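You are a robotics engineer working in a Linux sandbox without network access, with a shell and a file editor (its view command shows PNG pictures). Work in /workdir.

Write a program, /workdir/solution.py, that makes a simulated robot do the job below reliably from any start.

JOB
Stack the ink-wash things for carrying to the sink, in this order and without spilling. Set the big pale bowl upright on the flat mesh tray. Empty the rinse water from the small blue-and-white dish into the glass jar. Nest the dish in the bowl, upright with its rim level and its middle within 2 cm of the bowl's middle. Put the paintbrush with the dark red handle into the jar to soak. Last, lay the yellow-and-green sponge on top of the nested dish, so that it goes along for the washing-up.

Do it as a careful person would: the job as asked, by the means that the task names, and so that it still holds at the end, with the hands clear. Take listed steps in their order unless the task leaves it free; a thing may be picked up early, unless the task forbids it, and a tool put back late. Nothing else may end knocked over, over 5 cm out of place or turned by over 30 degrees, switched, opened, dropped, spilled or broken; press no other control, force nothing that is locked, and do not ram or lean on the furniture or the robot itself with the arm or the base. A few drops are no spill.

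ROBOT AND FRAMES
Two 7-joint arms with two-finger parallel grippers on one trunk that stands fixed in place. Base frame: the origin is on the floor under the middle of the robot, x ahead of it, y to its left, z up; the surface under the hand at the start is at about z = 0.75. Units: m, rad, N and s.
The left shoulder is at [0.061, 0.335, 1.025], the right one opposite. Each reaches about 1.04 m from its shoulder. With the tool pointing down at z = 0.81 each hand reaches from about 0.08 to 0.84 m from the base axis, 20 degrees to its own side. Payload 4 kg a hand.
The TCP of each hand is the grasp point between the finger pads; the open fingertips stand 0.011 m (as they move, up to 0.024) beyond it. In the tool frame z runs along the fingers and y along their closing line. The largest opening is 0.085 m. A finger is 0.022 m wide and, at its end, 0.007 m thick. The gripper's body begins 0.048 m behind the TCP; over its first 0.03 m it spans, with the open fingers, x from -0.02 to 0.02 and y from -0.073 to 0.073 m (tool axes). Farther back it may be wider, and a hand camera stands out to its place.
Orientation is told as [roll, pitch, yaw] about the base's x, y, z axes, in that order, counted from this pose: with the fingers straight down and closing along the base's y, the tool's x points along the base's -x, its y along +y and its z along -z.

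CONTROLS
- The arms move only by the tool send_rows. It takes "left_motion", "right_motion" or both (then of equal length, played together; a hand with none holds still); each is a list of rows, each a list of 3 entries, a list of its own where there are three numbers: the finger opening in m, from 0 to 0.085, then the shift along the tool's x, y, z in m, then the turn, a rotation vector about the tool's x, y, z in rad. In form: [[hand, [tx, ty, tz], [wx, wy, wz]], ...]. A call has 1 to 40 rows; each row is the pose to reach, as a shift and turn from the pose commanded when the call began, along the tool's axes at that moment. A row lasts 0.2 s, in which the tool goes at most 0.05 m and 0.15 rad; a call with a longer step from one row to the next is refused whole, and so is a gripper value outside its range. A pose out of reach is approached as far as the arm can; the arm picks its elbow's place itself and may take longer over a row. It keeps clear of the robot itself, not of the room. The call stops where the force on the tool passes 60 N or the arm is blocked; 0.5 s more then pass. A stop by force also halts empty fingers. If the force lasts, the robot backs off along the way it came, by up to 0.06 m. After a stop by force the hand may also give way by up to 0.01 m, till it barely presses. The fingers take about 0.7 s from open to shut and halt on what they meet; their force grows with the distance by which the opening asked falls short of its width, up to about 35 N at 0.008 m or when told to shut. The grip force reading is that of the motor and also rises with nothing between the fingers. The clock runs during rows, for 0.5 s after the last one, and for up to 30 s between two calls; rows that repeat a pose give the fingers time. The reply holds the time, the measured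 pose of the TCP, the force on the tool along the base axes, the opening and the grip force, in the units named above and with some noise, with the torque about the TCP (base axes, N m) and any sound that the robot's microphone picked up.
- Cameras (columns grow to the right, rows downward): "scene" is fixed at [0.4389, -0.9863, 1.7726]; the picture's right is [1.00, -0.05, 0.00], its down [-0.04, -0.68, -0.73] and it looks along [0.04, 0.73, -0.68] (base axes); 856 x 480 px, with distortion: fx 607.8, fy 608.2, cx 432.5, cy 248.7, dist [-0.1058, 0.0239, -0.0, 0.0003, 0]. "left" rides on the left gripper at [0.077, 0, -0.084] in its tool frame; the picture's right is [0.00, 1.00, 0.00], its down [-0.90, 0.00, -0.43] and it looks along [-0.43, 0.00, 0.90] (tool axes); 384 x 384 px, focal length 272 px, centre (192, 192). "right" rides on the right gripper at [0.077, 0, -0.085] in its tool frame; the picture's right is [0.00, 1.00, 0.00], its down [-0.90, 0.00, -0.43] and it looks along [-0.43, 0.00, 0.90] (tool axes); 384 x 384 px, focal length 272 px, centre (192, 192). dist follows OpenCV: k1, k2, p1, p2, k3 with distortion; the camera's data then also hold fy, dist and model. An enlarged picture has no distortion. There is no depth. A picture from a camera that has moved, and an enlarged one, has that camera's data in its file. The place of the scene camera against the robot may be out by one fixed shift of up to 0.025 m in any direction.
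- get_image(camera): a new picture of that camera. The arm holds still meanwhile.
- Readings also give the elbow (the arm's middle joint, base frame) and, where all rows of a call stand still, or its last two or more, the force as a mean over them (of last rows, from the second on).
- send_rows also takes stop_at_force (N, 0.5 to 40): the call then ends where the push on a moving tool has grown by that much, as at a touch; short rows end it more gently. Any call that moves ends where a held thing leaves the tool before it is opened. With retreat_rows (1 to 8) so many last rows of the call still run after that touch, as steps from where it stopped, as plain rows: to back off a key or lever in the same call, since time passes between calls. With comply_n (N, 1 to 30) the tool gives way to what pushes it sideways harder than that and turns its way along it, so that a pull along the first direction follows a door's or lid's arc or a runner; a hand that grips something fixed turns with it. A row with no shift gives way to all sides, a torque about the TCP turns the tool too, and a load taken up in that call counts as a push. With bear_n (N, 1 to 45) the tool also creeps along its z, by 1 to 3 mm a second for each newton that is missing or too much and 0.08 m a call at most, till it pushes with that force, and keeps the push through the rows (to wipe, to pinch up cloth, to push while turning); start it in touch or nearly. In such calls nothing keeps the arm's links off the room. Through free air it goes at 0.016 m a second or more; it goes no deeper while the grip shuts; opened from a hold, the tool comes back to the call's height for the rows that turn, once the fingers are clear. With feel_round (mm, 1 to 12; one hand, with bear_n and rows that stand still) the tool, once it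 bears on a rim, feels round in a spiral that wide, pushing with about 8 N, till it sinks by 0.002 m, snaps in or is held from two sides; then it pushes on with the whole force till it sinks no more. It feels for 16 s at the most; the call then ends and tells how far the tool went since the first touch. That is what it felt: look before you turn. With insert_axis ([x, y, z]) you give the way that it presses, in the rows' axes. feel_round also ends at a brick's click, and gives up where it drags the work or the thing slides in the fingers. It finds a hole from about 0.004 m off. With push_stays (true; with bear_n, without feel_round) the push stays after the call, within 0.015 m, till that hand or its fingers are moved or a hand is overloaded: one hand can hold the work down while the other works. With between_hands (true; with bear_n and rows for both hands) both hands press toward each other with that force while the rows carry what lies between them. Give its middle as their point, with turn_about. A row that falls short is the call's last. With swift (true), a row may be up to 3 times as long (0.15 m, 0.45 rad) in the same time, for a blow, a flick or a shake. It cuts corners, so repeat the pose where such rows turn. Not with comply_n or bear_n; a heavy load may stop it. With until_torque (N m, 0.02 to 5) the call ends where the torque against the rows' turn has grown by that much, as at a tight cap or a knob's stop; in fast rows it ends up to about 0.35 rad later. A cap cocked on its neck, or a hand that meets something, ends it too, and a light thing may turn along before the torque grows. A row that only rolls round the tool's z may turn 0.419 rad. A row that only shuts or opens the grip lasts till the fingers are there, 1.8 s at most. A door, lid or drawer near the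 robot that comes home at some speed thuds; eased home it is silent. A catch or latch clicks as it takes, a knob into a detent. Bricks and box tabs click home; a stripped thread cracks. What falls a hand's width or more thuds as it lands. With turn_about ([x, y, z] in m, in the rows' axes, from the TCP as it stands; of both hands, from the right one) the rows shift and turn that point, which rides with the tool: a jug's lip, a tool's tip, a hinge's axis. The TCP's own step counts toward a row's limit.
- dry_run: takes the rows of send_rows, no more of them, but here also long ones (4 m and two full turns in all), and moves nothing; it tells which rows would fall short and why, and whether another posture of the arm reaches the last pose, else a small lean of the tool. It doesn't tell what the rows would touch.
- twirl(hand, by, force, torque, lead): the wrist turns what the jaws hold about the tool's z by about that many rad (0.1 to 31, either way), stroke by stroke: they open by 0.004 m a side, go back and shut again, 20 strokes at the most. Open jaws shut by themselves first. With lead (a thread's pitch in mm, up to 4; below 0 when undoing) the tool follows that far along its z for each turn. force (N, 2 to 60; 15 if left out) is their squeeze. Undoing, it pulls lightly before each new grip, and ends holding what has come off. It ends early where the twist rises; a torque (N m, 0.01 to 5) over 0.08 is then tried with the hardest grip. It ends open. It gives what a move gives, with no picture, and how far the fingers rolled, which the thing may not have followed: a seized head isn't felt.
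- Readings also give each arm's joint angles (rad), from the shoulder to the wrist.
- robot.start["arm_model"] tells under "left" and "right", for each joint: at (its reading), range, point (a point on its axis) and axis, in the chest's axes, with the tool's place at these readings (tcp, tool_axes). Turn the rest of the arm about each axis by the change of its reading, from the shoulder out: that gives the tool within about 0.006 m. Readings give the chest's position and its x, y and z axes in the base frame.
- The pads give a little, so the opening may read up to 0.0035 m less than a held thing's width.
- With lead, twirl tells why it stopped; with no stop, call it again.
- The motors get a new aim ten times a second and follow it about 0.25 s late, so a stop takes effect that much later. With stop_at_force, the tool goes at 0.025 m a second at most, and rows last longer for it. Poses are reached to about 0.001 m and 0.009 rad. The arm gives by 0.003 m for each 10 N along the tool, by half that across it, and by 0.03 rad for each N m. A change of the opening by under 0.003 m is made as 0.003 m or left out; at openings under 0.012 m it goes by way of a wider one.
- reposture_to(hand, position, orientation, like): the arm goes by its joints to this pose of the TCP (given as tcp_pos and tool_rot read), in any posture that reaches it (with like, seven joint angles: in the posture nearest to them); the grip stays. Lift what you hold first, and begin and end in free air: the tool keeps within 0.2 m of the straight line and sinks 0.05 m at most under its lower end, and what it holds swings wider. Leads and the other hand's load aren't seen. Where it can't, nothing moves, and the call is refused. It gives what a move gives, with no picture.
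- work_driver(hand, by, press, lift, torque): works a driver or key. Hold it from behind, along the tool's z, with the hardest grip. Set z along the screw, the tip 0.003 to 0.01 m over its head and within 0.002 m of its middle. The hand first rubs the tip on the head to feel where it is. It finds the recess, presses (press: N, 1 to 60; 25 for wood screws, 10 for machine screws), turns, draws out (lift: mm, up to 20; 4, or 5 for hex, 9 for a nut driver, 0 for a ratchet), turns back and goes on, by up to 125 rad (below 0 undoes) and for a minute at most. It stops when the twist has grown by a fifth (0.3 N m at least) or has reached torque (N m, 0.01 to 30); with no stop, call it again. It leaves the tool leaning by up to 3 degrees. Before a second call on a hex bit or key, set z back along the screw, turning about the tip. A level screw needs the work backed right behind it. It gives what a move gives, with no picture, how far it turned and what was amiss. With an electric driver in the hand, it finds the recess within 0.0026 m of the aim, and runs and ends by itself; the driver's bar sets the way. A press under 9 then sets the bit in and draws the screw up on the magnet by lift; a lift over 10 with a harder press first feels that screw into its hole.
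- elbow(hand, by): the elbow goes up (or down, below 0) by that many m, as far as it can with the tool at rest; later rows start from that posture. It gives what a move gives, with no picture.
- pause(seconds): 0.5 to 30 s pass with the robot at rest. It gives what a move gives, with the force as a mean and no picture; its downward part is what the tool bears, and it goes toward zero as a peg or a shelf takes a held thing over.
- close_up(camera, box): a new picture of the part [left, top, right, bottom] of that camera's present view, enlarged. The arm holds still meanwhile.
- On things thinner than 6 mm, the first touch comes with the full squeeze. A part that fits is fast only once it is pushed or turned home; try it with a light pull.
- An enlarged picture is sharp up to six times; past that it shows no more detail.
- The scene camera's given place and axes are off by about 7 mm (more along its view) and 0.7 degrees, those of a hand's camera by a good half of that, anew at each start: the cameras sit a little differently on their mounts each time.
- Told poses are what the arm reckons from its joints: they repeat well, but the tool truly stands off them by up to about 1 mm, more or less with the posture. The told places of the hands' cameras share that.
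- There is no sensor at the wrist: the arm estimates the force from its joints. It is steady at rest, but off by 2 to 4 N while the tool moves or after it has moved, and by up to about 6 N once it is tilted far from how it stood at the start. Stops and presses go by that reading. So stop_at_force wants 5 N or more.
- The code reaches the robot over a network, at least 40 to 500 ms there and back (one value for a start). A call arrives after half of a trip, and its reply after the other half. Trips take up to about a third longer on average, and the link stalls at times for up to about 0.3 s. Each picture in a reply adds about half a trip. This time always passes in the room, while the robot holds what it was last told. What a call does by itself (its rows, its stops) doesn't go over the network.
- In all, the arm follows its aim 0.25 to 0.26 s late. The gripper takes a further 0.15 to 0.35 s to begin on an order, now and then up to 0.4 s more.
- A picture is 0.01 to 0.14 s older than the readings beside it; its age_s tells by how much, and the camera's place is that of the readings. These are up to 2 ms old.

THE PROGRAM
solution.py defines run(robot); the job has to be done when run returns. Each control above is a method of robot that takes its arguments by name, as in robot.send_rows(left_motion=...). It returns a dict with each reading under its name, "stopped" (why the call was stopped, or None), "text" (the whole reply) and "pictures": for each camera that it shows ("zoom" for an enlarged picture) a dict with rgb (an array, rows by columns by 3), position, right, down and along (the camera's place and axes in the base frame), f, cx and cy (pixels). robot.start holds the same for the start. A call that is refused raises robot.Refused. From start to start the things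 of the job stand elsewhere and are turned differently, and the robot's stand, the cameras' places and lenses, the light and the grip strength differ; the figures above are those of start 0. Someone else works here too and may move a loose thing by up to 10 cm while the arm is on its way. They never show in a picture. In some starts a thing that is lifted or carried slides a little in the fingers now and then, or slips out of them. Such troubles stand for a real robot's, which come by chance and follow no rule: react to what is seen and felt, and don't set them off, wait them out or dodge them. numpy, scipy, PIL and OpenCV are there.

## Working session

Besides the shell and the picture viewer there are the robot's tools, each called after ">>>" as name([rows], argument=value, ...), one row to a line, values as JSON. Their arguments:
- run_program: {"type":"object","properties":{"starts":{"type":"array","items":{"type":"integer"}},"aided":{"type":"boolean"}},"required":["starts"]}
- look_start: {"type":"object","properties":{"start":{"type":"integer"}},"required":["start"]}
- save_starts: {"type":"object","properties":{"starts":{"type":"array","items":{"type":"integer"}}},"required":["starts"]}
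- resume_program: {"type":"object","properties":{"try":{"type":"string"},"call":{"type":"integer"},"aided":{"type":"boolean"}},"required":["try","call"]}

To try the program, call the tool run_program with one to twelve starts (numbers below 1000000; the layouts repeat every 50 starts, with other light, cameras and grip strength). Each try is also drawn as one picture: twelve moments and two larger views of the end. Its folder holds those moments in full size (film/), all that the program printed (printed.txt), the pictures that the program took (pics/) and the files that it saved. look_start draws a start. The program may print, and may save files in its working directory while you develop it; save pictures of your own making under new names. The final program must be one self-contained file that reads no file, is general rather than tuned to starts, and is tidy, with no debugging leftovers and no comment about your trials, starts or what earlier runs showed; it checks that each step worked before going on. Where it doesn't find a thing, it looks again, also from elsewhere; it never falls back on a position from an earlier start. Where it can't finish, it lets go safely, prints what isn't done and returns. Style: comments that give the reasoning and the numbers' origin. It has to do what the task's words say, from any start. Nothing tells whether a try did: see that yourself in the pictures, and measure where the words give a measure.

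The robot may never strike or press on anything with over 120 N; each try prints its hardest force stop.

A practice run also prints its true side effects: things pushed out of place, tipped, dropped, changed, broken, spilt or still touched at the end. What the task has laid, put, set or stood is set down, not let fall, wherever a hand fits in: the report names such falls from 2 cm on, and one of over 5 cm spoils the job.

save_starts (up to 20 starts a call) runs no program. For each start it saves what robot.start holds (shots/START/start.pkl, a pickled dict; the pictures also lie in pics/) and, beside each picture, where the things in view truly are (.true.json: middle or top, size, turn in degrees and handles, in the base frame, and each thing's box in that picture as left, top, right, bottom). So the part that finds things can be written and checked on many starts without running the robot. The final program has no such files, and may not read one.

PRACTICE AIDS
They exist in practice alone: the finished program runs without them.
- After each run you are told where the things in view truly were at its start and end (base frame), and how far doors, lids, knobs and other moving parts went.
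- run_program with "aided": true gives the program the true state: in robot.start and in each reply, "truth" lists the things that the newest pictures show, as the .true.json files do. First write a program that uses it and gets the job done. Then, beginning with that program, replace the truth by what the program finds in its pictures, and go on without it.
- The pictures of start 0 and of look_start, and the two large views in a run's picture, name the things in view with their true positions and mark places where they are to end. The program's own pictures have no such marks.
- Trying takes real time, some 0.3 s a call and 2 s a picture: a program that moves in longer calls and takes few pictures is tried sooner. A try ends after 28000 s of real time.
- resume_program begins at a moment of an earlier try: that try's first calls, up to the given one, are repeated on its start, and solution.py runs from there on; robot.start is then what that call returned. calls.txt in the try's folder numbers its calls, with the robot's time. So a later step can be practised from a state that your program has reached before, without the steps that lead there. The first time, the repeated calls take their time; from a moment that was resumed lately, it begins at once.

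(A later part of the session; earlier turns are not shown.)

```bash
cd /workdir && cat src/d_job.py; cat dev/tail.py; cat dev/ed.py dev/tr.sh
```

```text
# ------------------------------------------------------------------------------------------------
# Ways into the jar, in a frame at the middle of its rim
# ------------------------------------------------------------------------------------------------
def pouring_pose(tilt):
    """The pose of the dish, tipped toward +x. Water clings to its wall and drips off up to 0.02
    behind the lip, so the lip starts 0.01 past the jar's middle. It is as low as it can be with
    the dish 0.007 from the middle of the jar's rim."""
    rim = np.array([JAR_RIM * heading(a) for a in turns(72)])
    wall = np.vstack([np.linspace(a, b, 8) for a, b in itertools.pairwise(DISH_PROFILE)])
    ahead = np.interp(tilt, (0.9, 1.5), (0.01, 0))
    for height in np.arange(0.04, 0.007, -0.0005):
        dish = Pose(np.array([ahead, 0, height]), turn(tilt * Y)) @ level(-DISH_RADIUS * X)
        x, y, z = dish.inverse()(rim).T
        if np.hypot(np.hypot(x, y)[:, None] - wall[:, 0], z[:, None] - wall[:, 1]).min() < 0.007:
            break
    return dish


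# The dish's wall flares, so it is past the level, and drains, well before a tilt of 1.8.
POURING = [pouring_pose(tilt) for tilt in np.linspace(0, 1.8, 19)]


def brush_pose(tip_x, tip_z, slope):
    return Pose(np.array([tip_x, 0, tip_z]), turn(slope * Y)) @ level(-BRUSH_LENGTH / 2 * X)


# The brush waits 0.09 past the jar, where the camera has the rim in view. Its tip goes in at the
# middle and then toward the far wall, while the handle stays 0.005 off the rim. Let go there, it
# only has to lean over from 65 to 57 degrees, where the jar's width stops it.
DIPPING = [brush_pose(x, z, np.radians(65)) for x, z in
           ((0.09, 0.025), (0, 0.025), (0, -0.005), (0.02, JAR_FLOOR + 0.004 - JAR_HEIGHT))]
SOAKING = brush_pose(0.031, JAR_FLOOR + 0.002 - JAR_HEIGHT, np.radians(57))


# ------------------------------------------------------------------------------------------------
# The job
# ------------------------------------------------------------------------------------------------
# Points of the table that each hand looks at when it doesn't know where a thing is. From 0.4
# above, a picture covers at least 0.17 round each; together they cover what the arm can reach.
LOOKOUTS = {"left": ((0.40, 0.12), (0.40, 0.42), (0.42, -0.08), (0.60, 0.25), (0.45, 0.60)),
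            "right": ((0.40, -0.22), (0.70, -0.22), (0.36, -0.38), (0.40, 0.02), (0.80, -0.05),
                      (0.62, -0.38), (0.88, -0.30), (0.55, 0.20))}
HIGH, CLOSE = 0.40, 0.23      # heights of the camera for finding and for measuring
MOVED = 0.12                  # how far a thing may have been moved, with a little to spare
TRIES = 5


class Job:
    def __init__(self, robot):
        self.robot = robot
        self.left, self.right = Hand(robot, "left"), Hand(robot, "right")
        self.places = {}      # the last known poses of the things that are not in a hand
        self.relay = None     # where the bowl stood: there the right hand puts things for the left
        self.steps = {"set the bowl on the tray": self.set_bowl,
                      "empty the dish into the jar": self.empty_dish,
                      "nest the dish in the bowl": self.nest_dish,
                      "put the brush into the jar": self.soak_brush,
                      "lay the sponge on the dish": self.lay_sponge}
        self.done = dict.fromkeys(self.steps.values(), False)
        self.views = {}       # each hand's first views of the table

    def terrain(self, without=None):
        """The things on the table, but for those at the place where the hand has its work."""
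        return Terrain([pose(shape.hull) for shape, pose in self.places.items()
                        if without is None or apart(pose.p, without.p) > 0.045])

    # Finding things

    def mask(self, view, shape):
        """Leave out the jar, whose rim is much like the dish's, and the bowl over the tray."""
        other = {DISH: JAR, TRAY: BOWL}.get(shape)
        if other in self.places:
            view.hide(self.places[other](other.hull))
        return view

    def look_down(self, hand, point):
        """Bring the camera high over a point of the table."""
        terrain = self.terrain()
        hand.travel(hand.viewpoints(at_height(point, TABLE), HIGH, terrain)[0], terrain,
                    CAREFUL if hand.grip else BRISK)

    def survey(self):
        """Get the arms into good postures, calibrate their cameras and find the things roughly."""
        for hand in (self.left, self.right):
            if hand.side not in self.views:
                hand.swing_to(hand.resting)
                pictures = [self.robot.start["pictures"][hand.side]]
                for point in LOOKOUTS[hand.side][:2]:
                    self.look_down(hand, point)
                    pictures.append(hand.snap())
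                hand.calibrate(pictures)
                self.views[hand.side] = [hand.view(picture) for picture in pictures][1:]
                hand.rest(self.terrain())
        left, right = self.views["left"], self.views["right"]
        for shape, views in ((JAR, right), (DISH, right + left[:1]), (BRUSH, right),
                             (SPONGE, right), (BOWL, left), (TRAY, left)):
            found = best_of(spot(self.mask(view, shape), shape, around(view.pose.p, 0.3))
                            for view in views)
            if found.worth > 0.65:
                self.places[shape] = found.pose
        if JAR not in self.places:       # it is the one tall thing that a hand could run into
            self.locate(self.right, JAR)

    def guesses(self, hand, shape):
        """Places at which to look for a thing closely, the likeliest first."""
        lookouts = LOOKOUTS[hand.side]
        if shape in self.places:
            lookouts = (self.places[shape].p, *lookouts)
            yield self.places[shape].p
        for point in lookouts:
            self.look_down(hand, point)
            found = spot(self.mask(hand.look(), shape), shape, around(point, 0.25))
            if found.worth > 0.55:
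                yield found.pose.p

    def locate(self, hand, shape):
        """Find a thing and measure its pose from two places 0.08 apart. Gives the two views."""
        (self.right if hand is self.left else self.left).rest(self.terrain())
        pace = BRIMFUL if hand.grip else BRISK
        for guess in self.guesses(hand, shape):
            for _ in range(3):
                terrain = self.terrain()
                first, second = hand.viewpoints(guess, CLOSE, terrain, 0.08)
                hand.travel(first, terrain, pace)
                views = [self.mask(hand.look(), shape)]
                found = spot(views[0], shape, around(guess, MOVED))
                if found.worth < 0.4:
                    break
                centred, guess = apart(found.pose.p, guess) < 0.03, found.pose.p
                if centred:
                    hand.follow([second], pace)
                    views.append(self.mask(hand.look(), shape))
                    found = fit(views, shape, found.pose, TWO_VIEWS, (0.012, 0.007, 0.004, 0.003))
                    if found.match > 0.65 and found.shown > 0.4:
                        self.places[shape] = found.pose
                        return views
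                elif found.worth > 0.6:
                    self.places[shape] = found.pose
        raise Trouble(f"the {shape.name} is not to be found")

    def confirm(self, view, shape):
        """Whether a thing is still where it was; if so, its place is refined by this view."""
        place = self.places[shape]
        found = fit([view], shape, place, IN_PLACE, (0.005, 0.003))
        there = found.match > 0.5 and found.shown > 0.1 and apart(found.pose.p, place.p) < 0.006
        if there:
            self.places[shape] = found.pose
        return there

    # Taking and putting

    def take(self, hand, grip):
        """Find a thing, grip it and lift it a little."""
        if hand.grip:
            return
        shape = grip.shape
        self.locate(hand, shape)
        place = self.places[shape]
        if place.p[2] < TABLE + shape.height + 0.008:      # the table is a better gauge than sight
            place = level(at_height(place.p, TABLE + shape.height), bearing(place.R[:, 0]))
        ways = [(cost, place @ level(ORIGIN, yaw), pose)
                for yaw in turns(grip.like_turns) for cost, pose in grip.poses]
        options = [(cost, [(frame @ pose).backed_off(0.05), frame @ pose])
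                   for cost, frame, pose in ways]
        _, self.places[shape], pose = ways[hand.choose(options, self.terrain(place), grip.ready)]
        hand.asked = grip.ready
        hand.travel((self.places[shape] @ pose).backed_off(0.05), self.terrain())
        require(self.confirm(hand.look(), shape), f"the {shape.name} is no longer where it was")

        tool = self.places[shape] @ pose
        if shape is BRUSH:
            # The tips have to be right on the table. They go the last of the way nearly shut,
            # since they reach further as they close, and then lean on it by 1 mm (3 N).
            hand.follow([tool.backed_off(0.006)], FEELING, stop_at_force=TOUCH)
            hand.set_fingers(0.014)
            hand.follow([hand.pose.shifted(-0.012 * Z)], FEELING, stop_at_force=TOUCH)
            hand.follow([hand.pose.shifted(-0.001 * Z)], FEELING)
        else:
            hand.follow([tool], FEELING, stop_at_force=TOUCH + 3)
        require(hand.pose.gap_to(tool)[0] < 0.008, f"something is in the way of the {shape.name}")
        hand.set_fingers(grip.shut)
        require(hand.opening > grip.least, f"the fingers missed the {shape.name}")
        hand.grip, hand.source = grip, self.places.pop(shape)
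        hand.in_hand = hand.pose.inverse() @ hand.source
        hand.follow([hand.pose.shifted(0.03 * Z)], BRIMFUL)
        hand.look()

    def bring(self, hand, target, poses, pace=CAREFUL):
        """Carry the held thing to a target, and check there that the target hasn't been moved.
        `poses` are those that the thing is to take, from the one in which it waits on, in a frame
        on the table under the target. That frame may be turned at will. Gives the poses in the
        base frame."""
        outline = np.vstack([stretch.points for stretch in target.outline])
        for _ in range(3):
            place = self.places[target]
            options = []
            for yaw in turns(24):
                frame = level(at_height(place.p, TABLE), yaw)
                tools = hand.holding_at([frame @ pose for pose in poses])
                unseen = max(0.3 - hand.would_see(tools[0], place(outline)), 0)
                options.append((10 * unseen, tools))
            index = hand.choose(options, self.terrain(place), hand.opening)
            hand.travel(options[index][1][0], self.terrain(), pace)
            if self.confirm(hand.look(), target):
                frame = level(at_height(self.places[target].p, TABLE), turns(24)[index])
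                return [frame @ pose for pose in poses]
            self.locate(hand, target)
        raise Trouble(f"the {target.name} is not where it was seen")

    def set_down(self, hand, place):
        """Lower the held thing till it stands at `place`, and let it go. The touch has to come at
        the right height, or it is on the wrong thing. A touch that comes early may be the force
        reading's noise, so it has to come twice. The sponge is too soft to be felt."""
        shape = hand.grip.shape
        over = Pose(at_height(place.p, max(hand.load.p[2], place.p[2] + 0.01)), place.R)
        hand.follow(hand.holding_at([over]), BRIMFUL)
        for attempt in range(2):
            goal = hand.holding_at([place.shifted((-0.002 if shape is SPONGE else -0.012) * Z)])
            touched = hand.follow(goal, FEELING, stop_at_force=TOUCH)
            require(touched or shape is SPONGE, f"there is nothing under the {shape.name}")
            early = SAG if attempt and not hand.grip.slide else 0       # by a slide that isn't seen
            if hand.load.p[2] - place.p[2] < 0.006 + early:
                self.places[shape] = place
                hand.let_go()
                return
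        raise Trouble(f"something is in the way of the {shape.name}")

    def set_on(self, hand, support, floor):
        """Set the held thing on the middle of another, with its foot at the height `floor`."""
        poses = [level((z - TABLE + hand.grip.shape.height) * Z)
                 for z in (self.places[support].p[2] + SAG + 0.005, floor)]
        self.set_down(hand, self.bring(hand, support, poses)[1])

    def set_aside(self, hand, middle):
        """Set the held thing on the table near `middle`, where a thing stood before; so there is
        room for it, unless another has been moved there."""
        z = TABLE + hand.grip.shape.height
        places = [(20 * shift, level(at_height(middle + shift * heading(way), z), yaw))
                  for shift, count in ((0, 1), (0.03, 6), (0.09, 6)) for way in turns(count)
                  for yaw in turns(24)]
        options = [(cost, hand.holding_at([place.shifted(0.03 * Z), place]))
                   for cost, place in places]
        index = hand.choose(options, self.terrain(), hand.grip.ready)
        hand.travel(options[index][1][0], self.terrain(), CAREFUL)
        hand.look()
        self.set_down(hand, places[index][1])

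    def take_with_left(self, grip):
        """Get a thing into the left hand, with the right hand's help if it lies too far off."""
        place = self.places.get(grip.shape)
        near = place and place.p[1] > -0.15 and apart(place.p, SHOULDER["left"]) < 0.7
        if not self.left.grip and (self.right.grip or not near):
            self.take(self.right, grip)
            self.set_aside(self.right, self.relay)
        self.take(self.left, grip)

    # Checking

    def inspect_stack(self):
        """Look at the bowl and at what lies in it, and note which steps that shows to be done.
        The pictures give heights to about 2 mm and tilts to about a degree."""
        views = self.locate(self.left, BOWL)
        bowl = self.places[BOWL]
        on_tray = TABLE + TRAY_HEIGHT + BOWL_HEIGHT
        self.done[self.set_bowl] = bowl.tilt < 0.06 and abs(bowl.p[2] - on_tray) < 0.005

        def lies_on(shape, floor, off_middle, tilt):
            z = bowl.p[2] - BOWL_HEIGHT + floor + shape.height
            found = best_of(fit(views, shape, pose, TWO_VIEWS, (0.012, 0.007, 0.004, 0.003))
                            for pose in search(views[0], shape, around(bowl.p, 0.05), z))
            if found.worth < 0.55:
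                return False
            self.places[shape] = found.pose
            return (apart(found.pose.p, bowl.p) < off_middle and found.pose.tilt < tilt
                    and abs(found.pose.p[2] - z) < 0.007)

        # The sponge hides the dish, but it only lies at that height if the dish is under it.
        covered = lies_on(SPONGE, BOWL_FLOOR + DISH_HEIGHT, 0.02, 0.15)
        self.done[self.lay_sponge] = covered
        if not covered and not (SPONGE in self.places and apart(self.places[SPONGE].p, bowl.p) < 0.06):
            self.done[self.nest_dish] = lies_on(DISH, BOWL_FLOOR, 0.015, 0.08)

    def inspect_jar(self):
        """Look at the jar, and note whether the brush leans in it, toward whichever side."""
        views = self.locate(self.right, JAR)
        rim = at_height(self.places[JAR].p, TABLE + JAR_HEIGHT)
        found = best_of(fit(views, BRUSH, level(rim, yaw) @ SOAKING,
                            np.array([0.005, 0.005, 0.005, 0, 0.1, 0.1]), (0.012, 0.007, 0.004))
                        for yaw in turns(18))
        self.done[self.soak_brush] = found.worth > 0.55 and apart(found.pose.p, rim) < JAR_RIM
        if self.done[self.soak_brush]:
            self.places[BRUSH] = found.pose

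    # The steps

    def set_bowl(self):
        if self.relay is None:
            self.survey()
            self.locate(self.left, TRAY)
            self.take(self.left, BOWL_GRIP)
            self.relay = self.left.source.p
        self.take(self.left, BOWL_GRIP)
        self.set_on(self.left, TRAY, TABLE + TRAY_HEIGHT)
        self.inspect_stack()

    def empty_dish(self):
        hand = self.right
        if not hand.grip:
            self.locate(hand, JAR)
        self.take(hand, POURING_GRIP)
        poses = [pose.shifted(JAR_HEIGHT * Z) for pose in [POURING[0].shifted(SAG * Z)] + POURING]
        poses = self.bring(hand, JAR, poses, BRIMFUL)[1:]
        hand.check_reach(hand.holding_at(poses))
        reached = 0
        try:
            # The dish is measured after each third of the tilt, in case it slides in the fingers.
            for end in (6, 12, 18):
                hand.follow(hand.holding_at(poses[reached:end + 1]), BRIMFUL)
                reached = end
                hand.look()
            hand.read(self.robot.pause(seconds=2))      # for the last drops
            self.done[self.empty_dish] = hand.load.tilt > 1.6
        finally:
            if hand.opening > POURING_GRIP.least:
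                hand.follow(hand.holding_at(poses[reached::-1]), CAREFUL)
        hand.look()

    def nest_dish(self):
        self.take_with_left(DISH_GRIP)
        self.set_on(self.left, BOWL, BOWL_INSIDE)
        self.inspect_stack()

    def soak_brush(self):
        hand = self.right
        if not hand.grip:
            self.inspect_jar()       # a brush that slipped from the fingers may have fallen in
            if self.done[self.soak_brush]:
                return
        self.take(hand, BRUSH_GRIP)
        poses = self.bring(hand, JAR, [pose.shifted(JAR_HEIGHT * Z) for pose in DIPPING])
        hand.check_reach(hand.holding_at(poses))
        hand.follow(hand.holding_at(poses[1:2]), CAREFUL)
        hand.look()
        hand.follow(hand.holding_at(poses[1:]), FEELING, stop_at_force=TOUCH)
        there = self.confirm(hand.look(), JAR)
        require(there and hand.load.gap_to(poses[-1])[0] < 0.015, "the brush is not in the jar")
        self.places[BRUSH] = hand.load
        hand.let_go()
        self.inspect_jar()

    def lay_sponge(self):
        self.take_with_left(SPONGE_GRIP)
        self.set_on(self.left, BOWL, BOWL_INSIDE + DISH_HEIGHT)
        self.inspect_stack()

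    # Trouble

    def recover(self, trouble):
        """Note where a lost thing has probably landed, and get the hands clear."""
        if isinstance(trouble, Slipped):
            hand, shape = trouble.hand, trouble.hand.grip.shape
            self.places[shape] = level(at_height(hand.load.p, TABLE + shape.height))
            hand.grip = None
        for hand in (self.left, self.right):
            if hand.grip:
                rise = max(TABLE + JAR_HEIGHT + 0.015 - hand.load(hand.grip.shape.hull)[:, 2].min(), 0)
                hand.follow([hand.pose.shifted(rise * Z)], BRIMFUL)
                hand.look()
            elif hand.pose.p[2] < 0.95:
                hand.set_fingers(max(hand.asked, 0.03))
                hand.follow([hand.pose.backed_off(0.05)], CAREFUL)
                hand.asked = OPEN

    def attempt(self, action):
        """Do something; after trouble, get clear so that it can be tried again."""
        trouble = None
        for _ in range(3):
            try:
                self.recover(trouble) if trouble else action()
                return
            except (Trouble, self.robot.Refused) as error:
                print(f"Trouble: {error}")
                trouble = error

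    def put_back(self, hand):
        if hand.grip:
            self.set_aside(hand, hand.source.p)
        hand.rest(self.terrain())

    def run(self):
        """Do the first step that isn't done, till all are done or one has failed too often."""
        tries = dict.fromkeys(self.done, 0)
        while step := next((step for step in self.done if not self.done[step]), None):
            tries[step] += 1
            if tries[step] > TRIES:
                break
            self.attempt(step)
        for hand in (self.left, self.right) * 2:
            self.attempt(lambda: self.put_back(hand))
        undone = [name for name, step in self.steps.items() if not self.done[step]]
        print("Not done: " + "; ".join(undone) if undone else "All done.")


def run(robot):
    Job(robot).run()


# ======================= development logging (not part of the final program) =======================
import pickle as _pk, time as _time, traceback as _tb, builtins as _bi
_LOG=[]; _TRUTH={}; _F=open('dev.txt','w'); _ST={'t':0,'depth':0,'calls':0}
_NM={'bowl':'water bowl','tray':'mesh tray','dish':'ink dish','jar':'water jar','brush':'wash brush','sponge':'sponge'}
np.set_printoptions(precision=3,suppress=True,linewidth=200)
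def _p(*a):
    _bi.print(f"[{_ST['t']:6.1f} c{_ST['calls']:3d}]"+' '*_ST['depth'],*a,file=_F,flush=True)
def print(*a):
    _p('PRINT',*a); _bi.print(f"{_ST['t']:.0f}s",*a)
class _Proxy:
    def __init__(s,r):
        s._r=r; s.start=r.start; s.Refused=r.Refused; s._upd(r.start); s.last=r.start
        for c in('left','right'): _LOG.append(dict(tag='start',cam=c,pic=r.start['pictures'][c],truth=dict(_TRUTH),fits=[]))
    def _upd(s,rep):
        for t in rep.get('truth') or []:
            if 'centre' in t and t['name'] in _NM.values():
                o=_TRUTH.get(t['name'])
                t=dict(t,at=len(_LOG)); _TRUTH[t['name']]=t
    def __getattr__(s,name):
        def call(**kw):
            _ST['calls']+=1
            try: rep=getattr(s._r,name)(**kw)
            except s._r.Refused as e:
                _p('REFUSED',name,str(e)[:300]); raise
            if 't' in rep: _ST['t']=rep['t']
            if name=='get_image':
                s._upd(rep); _LOG.append(dict(tag=f"{len(_LOG)} t{_ST['t']:.0f}",cam=kw['camera'],pic=rep['pictures'][kw['camera']],truth=dict(_TRUTH),fits=[]))
            elif name=='dry_run': _p('dry',rep['text'][:200])
            else:
                h=kw.get('hand') or ('left' if 'left_motion' in kw else 'right')
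                extra=[l[:230] for l in rep['text'].split('\n') if not l.startswith(('left_','right_','chest','t:','left joints','right joints'))]
                _p(name,h,len(kw.get(h+'_motion',[])),np.array(rep[h+'_tcp_pos']),'J',np.round(rep[h+'_joint angles'],2),'op',rep[h+'_opening'],'F',rep[h+'_wrist_force'],*extra)
            return rep
        return call
def _err(shape,pose):
    t=_TRUTH.get(_NM.get(shape.name))
    if not t or pose is None: return ''
    half={'bowl':0.0255,'dish':0.0135,'jar':0.0465,'tray':0.0075,'sponge':0.014,'brush':0}[shape.name]
    return f"err {np.round(1000*(pose(-half*Z)-t['centre']),1)} true tilt {t.get('tilt')}"+('' if t['at']>=len(_LOG)-2 else ' (stale)')
def _wrap(cls,name,after=None,show=True):
    f=getattr(cls,name)
    def g(self,*a,**k):
        if show: _p('>',name,*[getattr(x,'side',None) or getattr(x,'name',None) or getattr(getattr(x,'shape',None),'name','') for x in a])
        _ST['depth']+=show
        try: r=f(self,*a,**k)
        finally: _ST['depth']-=show
        if after: after(self,r,*a)
        return r
    setattr(cls,name,g)
_fit=fit
def fit(views,shape,guess,freedom,*a):
    r=_fit(views,shape,guess,freedom,*a); r.shape=shape; r.views=views
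    if freedom is IN_PLACE or (freedom is TWO_VIEWS and r.worth>0.3) or shape is PADS: _note('confirm' if freedom is IN_PLACE else 'fit',r)
    return r
def _note(what,r):
    if r.pose is None: _p(what,'nothing'); return
    _p(f"#{len(_LOG)-1}",what,r.shape.name,f"m{r.match:.2f} s{r.shown:.2f}",r.pose.p,f"tilt {np.degrees(r.pose.tilt):.1f}",_err(r.shape,r.pose))
    for v in r.views:
        if hasattr(v,'idx'):
            _LOG[v.idx]['fits'].append((what,r.shape.name,r.match,r.pose.p,r.pose.R)); _LOG[v.idx]['free']=np.packbits(v.free)
_best=best_of
def best_of(s):
    s=list(s); r=_best(s)
    if not getattr(r,'noted',0): _note('best',r); r.noted=1
    return r
def _view(self,v,picture):
    for i,e in enumerate(_LOG):
        if e['pic'] is picture: v.idx=i; e['view']=(v.pose.p,v.pose.R,self.table_colour); e['opening']=self.opening; e['tool']=(self.pose.p,self.pose.R); e['free']=np.packbits(v.free)
_wrap(Hand,'view',_view,False)
def _ml(self,seen,view):
    t=_TRUTH.get(_NM[self.grip.shape.name]); L=self.load
    d=self.pose.inverse()(np.array(t['centre'])) if t else ''
    _p(f"#{len(_LOG)-1} load",self.grip.shape.name,'seen' if seen else 'NOT SEEN',L.p,f"tilt {np.degrees(L.tilt):.1f}",_err(self.grip.shape,L),'true in tool',d)
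    _LOG[-1]['fits'].append(('load',self.grip.shape.name,float(seen),L.p,L.R)); _LOG[-1]['was']=self._was
_ml0=Hand.measure_load
def _ml1(self,view):
    self._was=(self.grip.shape.name,self.load.p,self.load.R); r=_ml0(self,view); _ml(self,r,view); return r
Hand.measure_load=_ml1
def _chosen(self,i,options,terrain,opening):
    c,P=options[i]; _p('chose',i,'of',len(options),f"cost {c:.2f} strain",np.array([strain(self.side,p) for p in P]),'crowd',[float(terrain.crowding(p(self.points(opening)))) for p in P],'J',np.round(arm_posture(self.side,P[-1]),2))
_wrap(Hand,'choose',_chosen,False)
for _n in 'survey locate take bring set_down set_aside inspect_stack inspect_jar set_bowl empty_dish nest_dish soak_brush lay_sponge recover'.split(): _wrap(Job,_n)
_run=run
def run(robot):
    t0=_time.process_time()
    try: _run(_Proxy(robot))
    except Exception:
        _p(_tb.format_exc()); raise
    finally:
        _p('cpu',_time.process_time()-t0); _pk.dump(_LOG,open('log.pkl','wb'))
def sub(path,*pairs):
    path='/workdir/src/'+path if not path.startswith('/') else path
    s=open(path).read()
    for a,b in zip(pairs[::2],pairs[1::2]):
        assert s.count(a)==1,(s.count(a),a)
        s=s.replace(a,b)
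    open(path,'w').write(s)
#!/bin/bash
# dev/tr.sh run start t0 t1 [regex]
f=$(ls -d /workdir/runs/$1_start$2)/dev.txt
echo "== $1/$2"
awk -v a=$3 -v b=$4 '{t=substr($0,2,6)+0; if(t>=a&&t<=b) print}' $f | grep -E "${5:-.}" | sed -E 's/stopped in row ([0-9]+) \([a-z]+ hand\): the force on the tool changed[^;]*;.*/STOP \1/; s/send_rows (l|r)[a-z]+/\1/; s/ +/ /g; s/\[ /[/g; s/ \]/]/g; s/true tilt/tt/' | cut -c1-${W:-210}
```

```bash
cd /workdir && grep -h "load sponge" runs/007_start*/dev.txt | sed -E 's/ +/ /g' | cut -c1-150 | head -50; echo; grep -n "joint 4\|fell short" runs/007_start4/dev.txt | cut -c1-330 | head; grep -h -o "stopped[^;]*left the tool[^;]*" runs/007_start*/dev.txt | head -3
```

```text
[ 359.7 c166] #61 load sponge seen [ 0.608 -0.243 0.807] tilt 2.6 err [1.3 0. 1.6] true tilt None true in tool [-0. 0. 0.013]
[ 368.0 c168] #62 load sponge seen [0.362 0.243 0.811] tilt 0.5 err [1.1 1.6 2. ] true tilt None true in tool [-0.001 0. 0.014]
[ 420.2 c193] #69 load sponge seen [0.37 0.246 0.803] tilt 4.8 err [-0.2 -0.2 -0.8] true tilt None true in tool [-0.002 -0. 0.016]
[ 427.3 c195] #70 load sponge seen [0.386 0.521 0.874] tilt 0.4 err [-0.5 -1.1 -1.2] true tilt None true in tool [-0.002 -0.001 0.015]
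[ 314.9 c135] #51 load sponge seen [ 0.778 -0.336 0.804] tilt 4.2 err [ 0.3 -0.7 -1.7] true tilt None true in tool [-0.003 -0. 0.012]
[ 326.5 c138] #52 load sponge seen [0.386 0.099 0.81 ] tilt 0.7 err [ 0.6 -0.8 -1.5] true tilt None true in tool [-0.002 -0.001 0.012]
[ 363.6 c153] #56 load sponge seen [0.385 0.099 0.806] tilt 3.9 err [-1. -0.2 -0.1] true tilt None true in tool [ 0.001 -0. 0.012]
[ 374.1 c156] #57 load sponge seen [0.374 0.393 0.872] tilt 0.9 err [-0.6 0.6 -1. ] true tilt None true in tool [-0. 0.001 0.012]
[ 363.8 c159] #59 load sponge seen [ 0.816 -0.26 0.801] tilt 6.2 err [ 0.6 -0.6 -2.6] true tilt None true in tool [-0.003 -0. 0.015]
[ 376.7 c162] #60 load sponge seen [0.356 0.032 0.81 ] tilt 1.4 err [ 1.4 0.4 -2.8] true tilt None true in tool [-0.004 0.001 0.015]
[ 412.1 c177] #64 load sponge seen [0.356 0.031 0.805] tilt 3.8 err [ 1.6 -0.6 -0.2] true tilt None true in tool [-0.002 0. 0.014]
[ 420.2 c179] #65 load sponge seen [0.301 0.283 0.873] tilt 1.0 err [ 0.5 1.1 -0.9] true tilt None true in tool [-0.001 0. 0.013]
[ 363.2 c146] #54 load sponge seen [ 0.654 -0.26 0.804] tilt 3.0 err [ 0.3 -1.4 -1.1] true tilt None true in tool [-0.003 -0. 0.013]
[ 371.0 c149] #55 load sponge seen [ 0.5 -0.088 0.892] tilt 1.7 err [ 0.3 -1.3 -1.1] true tilt None true in tool [-0.003 -0. 0.013]
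[ 374.0 c152] #56 load sponge seen [ 0.497 -0.085 0.892] tilt 1.7 err [ 0.7 -1.5 -0.8] true tilt None true in tool [-0.003 -0. 0.013]
[ 377.2 c155] #57 load sponge seen [ 0.496 -0.084 0.892] tilt 1.9 err [ 0.2 -2.4 -1.2] true tilt None true in tool [-0.003 -0.001 0.012]
[ 392.0 c159] #58 load sponge seen [0.393 0.035 0.89 ] tilt 1.1 err [ 0.6 0.9 -1.8] true tilt None true in tool [-0.002 -0. 0.012]
[ 395.7 c162] #59 load sponge seen [0.393 0.036 0.891] tilt 1.4 err [ 0.7 1. -1.2] true tilt None true in tool [-0.002 -0. 0.013]
[ 402.3 c164] #60 load sponge seen [ 0.653 -0.26 0.81 ] tilt 0.9 err [ 1.9 -1.2 -1.3] true tilt None true in tool [-0.002 -0.001 0.013]
[ 386.8 c156] #58 load sponge seen [ 0.764 -0.366 0.801] tilt 4.0 err [ 0.3 0.2 -2.9] true tilt None true in tool [-0.003 0.001 0.015]
[ 395.6 c158] #59 load sponge seen [0.408 0.005 0.809] tilt 0.9 err [ 0.5 0.9 -2.9] true tilt None true in tool [-0.003 -0. 0.015]
[ 434.0 c173] #63 load sponge seen [0.409 0.002 0.805] tilt 3.7 err [-0.1 -1.3 -1.4] true tilt None true in tool [-0.001 -0.001 0.013]
[ 439.6 c175] #64 load sponge seen [0.519 0.216 0.871] tilt 0.2 err [ 1. -1.2 -2.4] true tilt None true in tool [-0.001 -0.001 0.012]
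[ 321.4 c138] #51 load sponge seen [ 0.579 -0.353 0.804] tilt 3.7 err [ 0.6 -0.8 -0.6] true tilt None true in tool [-0.001 -0. 0.013]
[ 333.7 c142] #52 load sponge seen [ 0.451 -0.029 0.891] tilt 1.8 err [-0. -0.3 -0.5] true tilt None true in tool [-0. -0. 0.014]
[ 336.6 c145] #53 load sponge seen [ 0.45 -0.026 0.891] tilt 1.4 err [ 0.5 0.2 -0.4] true tilt None true in tool [-0.001 0. 0.014]
[ 339.5 c148] #54 load sponge seen [ 0.449 -0.024 0.891] tilt 1.4 err [ 0.3 -0.1 -0.8] true tilt None true in tool [-0.001 0. 0.013]
[ 342.2 c151] #55 load sponge seen [ 0.449 -0.024 0.891] tilt 1.5 err [ 0.1 0.4 -0.7] true tilt None true in tool [-0.001 0.001 0.013]
[ 345.1 c154] #56 load sponge seen [ 0.45 -0.022 0.891] tilt 1.0 err [ 0.6 -0.3 -0.8] true tilt None true in tool [-0.001 -0. 0.013]
[ 355.0 c157] #57 load sponge seen [ 0.579 -0.353 0.811] tilt 0.4 err [ 0.7 -0.8 -1.3] true tilt None true in tool [-0. -0.001 0.013]
[ 545.8 c200] #76 load sponge seen [ 0.808 -0.333 0.802] tilt 4.4 err [-0.1 -0.6 -3. ] true tilt None true in tool [-0.003 -0. 0.014]
[ 561.1 c203] #77 load sponge seen [0.305 0.037 0.811] tilt 1.0 err [ 0.8 0.6 -1.9] true tilt None true in tool [-0.002 -0.001 0.015]
[ 608.1 c219] #81 load sponge seen [0.308 0.035 0.805] tilt 3.9 err [ 0.6 -2.8 -0.1] true tilt None true in tool [-0. -0.001 0.015]
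[ 613.1 c221] #82 load sponge seen [0.357 0.209 0.872] tilt 0.5 err [ 1.8 -1.8 -1. ] true tilt None true in tool [-0. -0.001 0.015]

168:[ 237.0 c101]   send_rows left 34 [0.296 0.279 0.804] J [-0.74  1.01 -1.5   2.53  1.36  1.02  0.37] op 0.0731 F [0.4, -0.6, 0.7] left hand out of reach, approached as far as the arm can: row 23 (row 23: joint 4 at its end (1 is at the shoulder); short by 0.005 m and 0.0 rad)
169:[ 237.0 c101] PRINT Trouble: the left arm fell short
stopped in row 14 (right hand): the held thing left the tool
stopped in row 10 (left hand): the held thing left the tool
stopped in row 8 (left hand): the held thing left the tool
```

```bash
cd /workdir && W=200 dev/tr.sh 007 4 205 240 | grep -v "best\|fit" | head -30; for s in 2 5 8 10; do grep -h "PRINT" runs/007_start$s/dev.txt | cut -c1-120 | head -8; echo; done
```

```text
== 007/4
[206.8 c 84] l 20 [0.329 0.14 0.867] J [-0.21 0.52 -0.82 2.09 0.19 0.73 1.62] op 0.0605 F [0.0, -0.2, -0.4] stopped in row 10 (left hand): the held thing left the tool; the commanded pose is now the m
[206.8 c 85] #33 load dish NOT SEEN [0.328 0.139 0.869] tilt 0.3 err [-0.6 6.3 92.2] tt 0 true in tool [-0.021 -0.004 0.102]
[206.8 c 85] PRINT Trouble: the dish is not in the left hand
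[206.8 c 85] > recover 
[208.3 c 86] l 3 [0.329 0.14 0.867] J [-0.21 0.52 -0.82 2.09 0.19 0.73 1.62] op 0.0605 F [0.2, -0.4, -0.1]
[210.1 c 87] l 6 [0.337 0.149 0.915] J [-0.32 0.44 -0.9 2.01 0.12 0.9 1.7] op 0.0605 F [0.6, -0.6, -1.4]
[210.1 c 87] > nest_dish
[210.1 c 87] > take left dish
[210.1 c 87] > locate left dish
[210.1 c 87] chose 102 of 144 cost 0.00 strain [0. 0.023] crowd [0.0, 0.0] J [0.18 0.15 0. 2.29 -0.41 0.77 1.95]
[212.6 c 88] l 9 [0.377 0.178 0.904] J [-0.39 0.42 -0.78 2.04 0.01 0.77 1.49] op 0.0851 F [-0.8, -0.5, 0.1]
[214.6 c 90] l 5 [0.299 0.2 0.904] J [-0.59 0.25 -0.9 2.27 -0.13 0.71 1.65] op 0.0851 F [0.3, -0.1, -0.3]
[214.6 c 91] chose 51 of 72 cost 0.09 strain [0.143 0.44] crowd [0.2, 0.2] J [0.54 0.57 0. 2.26 -0.33 0.3 1.6]
[216.8 c 92] l 7 [0.33 0.139 0.823] J [0.14 0.49 -0.5 2.21 0.29 0.49 0.98] op 0.0851 F [-0.4, -0.6, 0.5]
[216.8 c 93] #36 confirm dish m1.00 s1.00 [0.329 0.132 0.777] tilt 0.0 err [0.4 -0.9 0.5] tt 0
[221.7 c 94] l 21 [0.329 0.133 0.772] J [0.25 0.61 -0.38 2.25 0.4 0.31 0.94] op 0.0851 F [1.4, 0.3, 1.2]
[223.3 c 95] l 3 [0.329 0.133 0.773] J [0.25 0.61 -0.39 2.24 0.4 0.31 0.94] op 0.0745 F [1.7, 0.4, 2.3]
[225.0 c 96] l 6 [0.329 0.132 0.803] J [0.18 0.54 -0.48 2.22 0.35 0.42 0.97] op 0.0745 F [1.1, 0.6, -2.2]
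[225.0 c 97] #37 load dish seen [0.329 0.132 0.807] tilt 0.1 err [0.1 -1.2 -0.6] tt 0 true in tool [-0.002 0.001 0.009]
[225.0 c 97] > bring left bowl 
[225.0 c 97] chose 16 of 24 cost 0.00 strain [0.302 1.347] crowd [0.0, 0.0] J [0.09 0.43 0. 2.47 -0.32 0.3 2.32]
[229.2 c 98] l 15 [0.295 0.282 0.866] J [-0.56 0.28 -0.76 2.36 0.17 0.62 1.77] op 0.0736 F [0.1, -0.5, 0.6]
[229.2 c 99] #38 load dish seen [0.296 0.282 0.871] tilt 6.9 err [-0.2 -1.6 0.9] tt 5 true in tool [-0.003 0.001 0.009]
[229.2 c 99] #38 confirm bowl m0.82 s0.53 [0.294 0.281 0.818] tilt 1.8 err [-1.7 -1.1 0.8] tt 0
[229.2 c 99] > set_down left 
[231.2 c100] l 6 [0.294 0.281 0.866] J [-0.56 0.19 -0.77 2.45 0.18 0.48 1.75] op 0.0736 F [0.6, 0.3, 0.0]
[237.0 c101] l 34 [0.296 0.279 0.804] J [-0.74 1.01 -1.5 2.53 1.36 1.02 0.37] op 0.0731 F [0.4, -0.6, 0.7] left hand out of reach, approached as far as the arm can: row 23 (row 23: joint 4 at its end 
[237.0 c101] PRINT Trouble: the left arm fell short
[237.0 c101] > recover 
[ 320.1 c128] PRINT Trouble: the right arm fell short
[ 323.5 c131] PRINT Trouble: the right arm fell short
[ 328.3 c135] PRINT Trouble: the right arm fell short
[ 462.2 c166] PRINT Trouble: the jar is not where it was seen
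[ 544.0 c190] PRINT Trouble: the jar is not where it was seen
[ 565.3 c197] PRINT Trouble: there is nothing under the brush
[ 578.8 c203] PRINT Trouble: there is nothing under the brush
[ 583.0 c205] PRINT Not done: put the brush into the jar; lay the sponge on the dish

[ 367.9 c147] PRINT Trouble: the right arm fell short
[ 372.8 c150] PRINT Trouble: the right arm fell short
[ 375.9 c153] PRINT Trouble: the right arm fell short
[ 389.0 c157] PRINT Trouble: the right arm fell short
[ 394.3 c160] PRINT Trouble: the right arm fell short
[ 421.1 c170] PRINT Not done: lay the sponge on the dish

[ 330.5 c140] PRINT Trouble: the right arm fell short
[ 335.4 c143] PRINT Trouble: the right arm fell short
[ 338.3 c146] PRINT Trouble: the right arm fell short
[ 341.0 c149] PRINT Trouble: the right arm fell short
[ 343.9 c152] PRINT Trouble: the right arm fell short
[ 373.9 c163] PRINT Not done: lay the sponge on the dish

[ 338.1 c134] PRINT Trouble: the fingers missed the sponge
[ 359.3 c144] PRINT Trouble: the fingers missed the sponge
[ 378.9 c154] PRINT Trouble: the fingers missed the sponge
[ 398.4 c164] PRINT Trouble: the fingers missed the sponge
[ 418.0 c174] PRINT Trouble: the fingers missed the sponge
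[ 432.4 c178] PRINT Not done: lay the sponge on the dish
```

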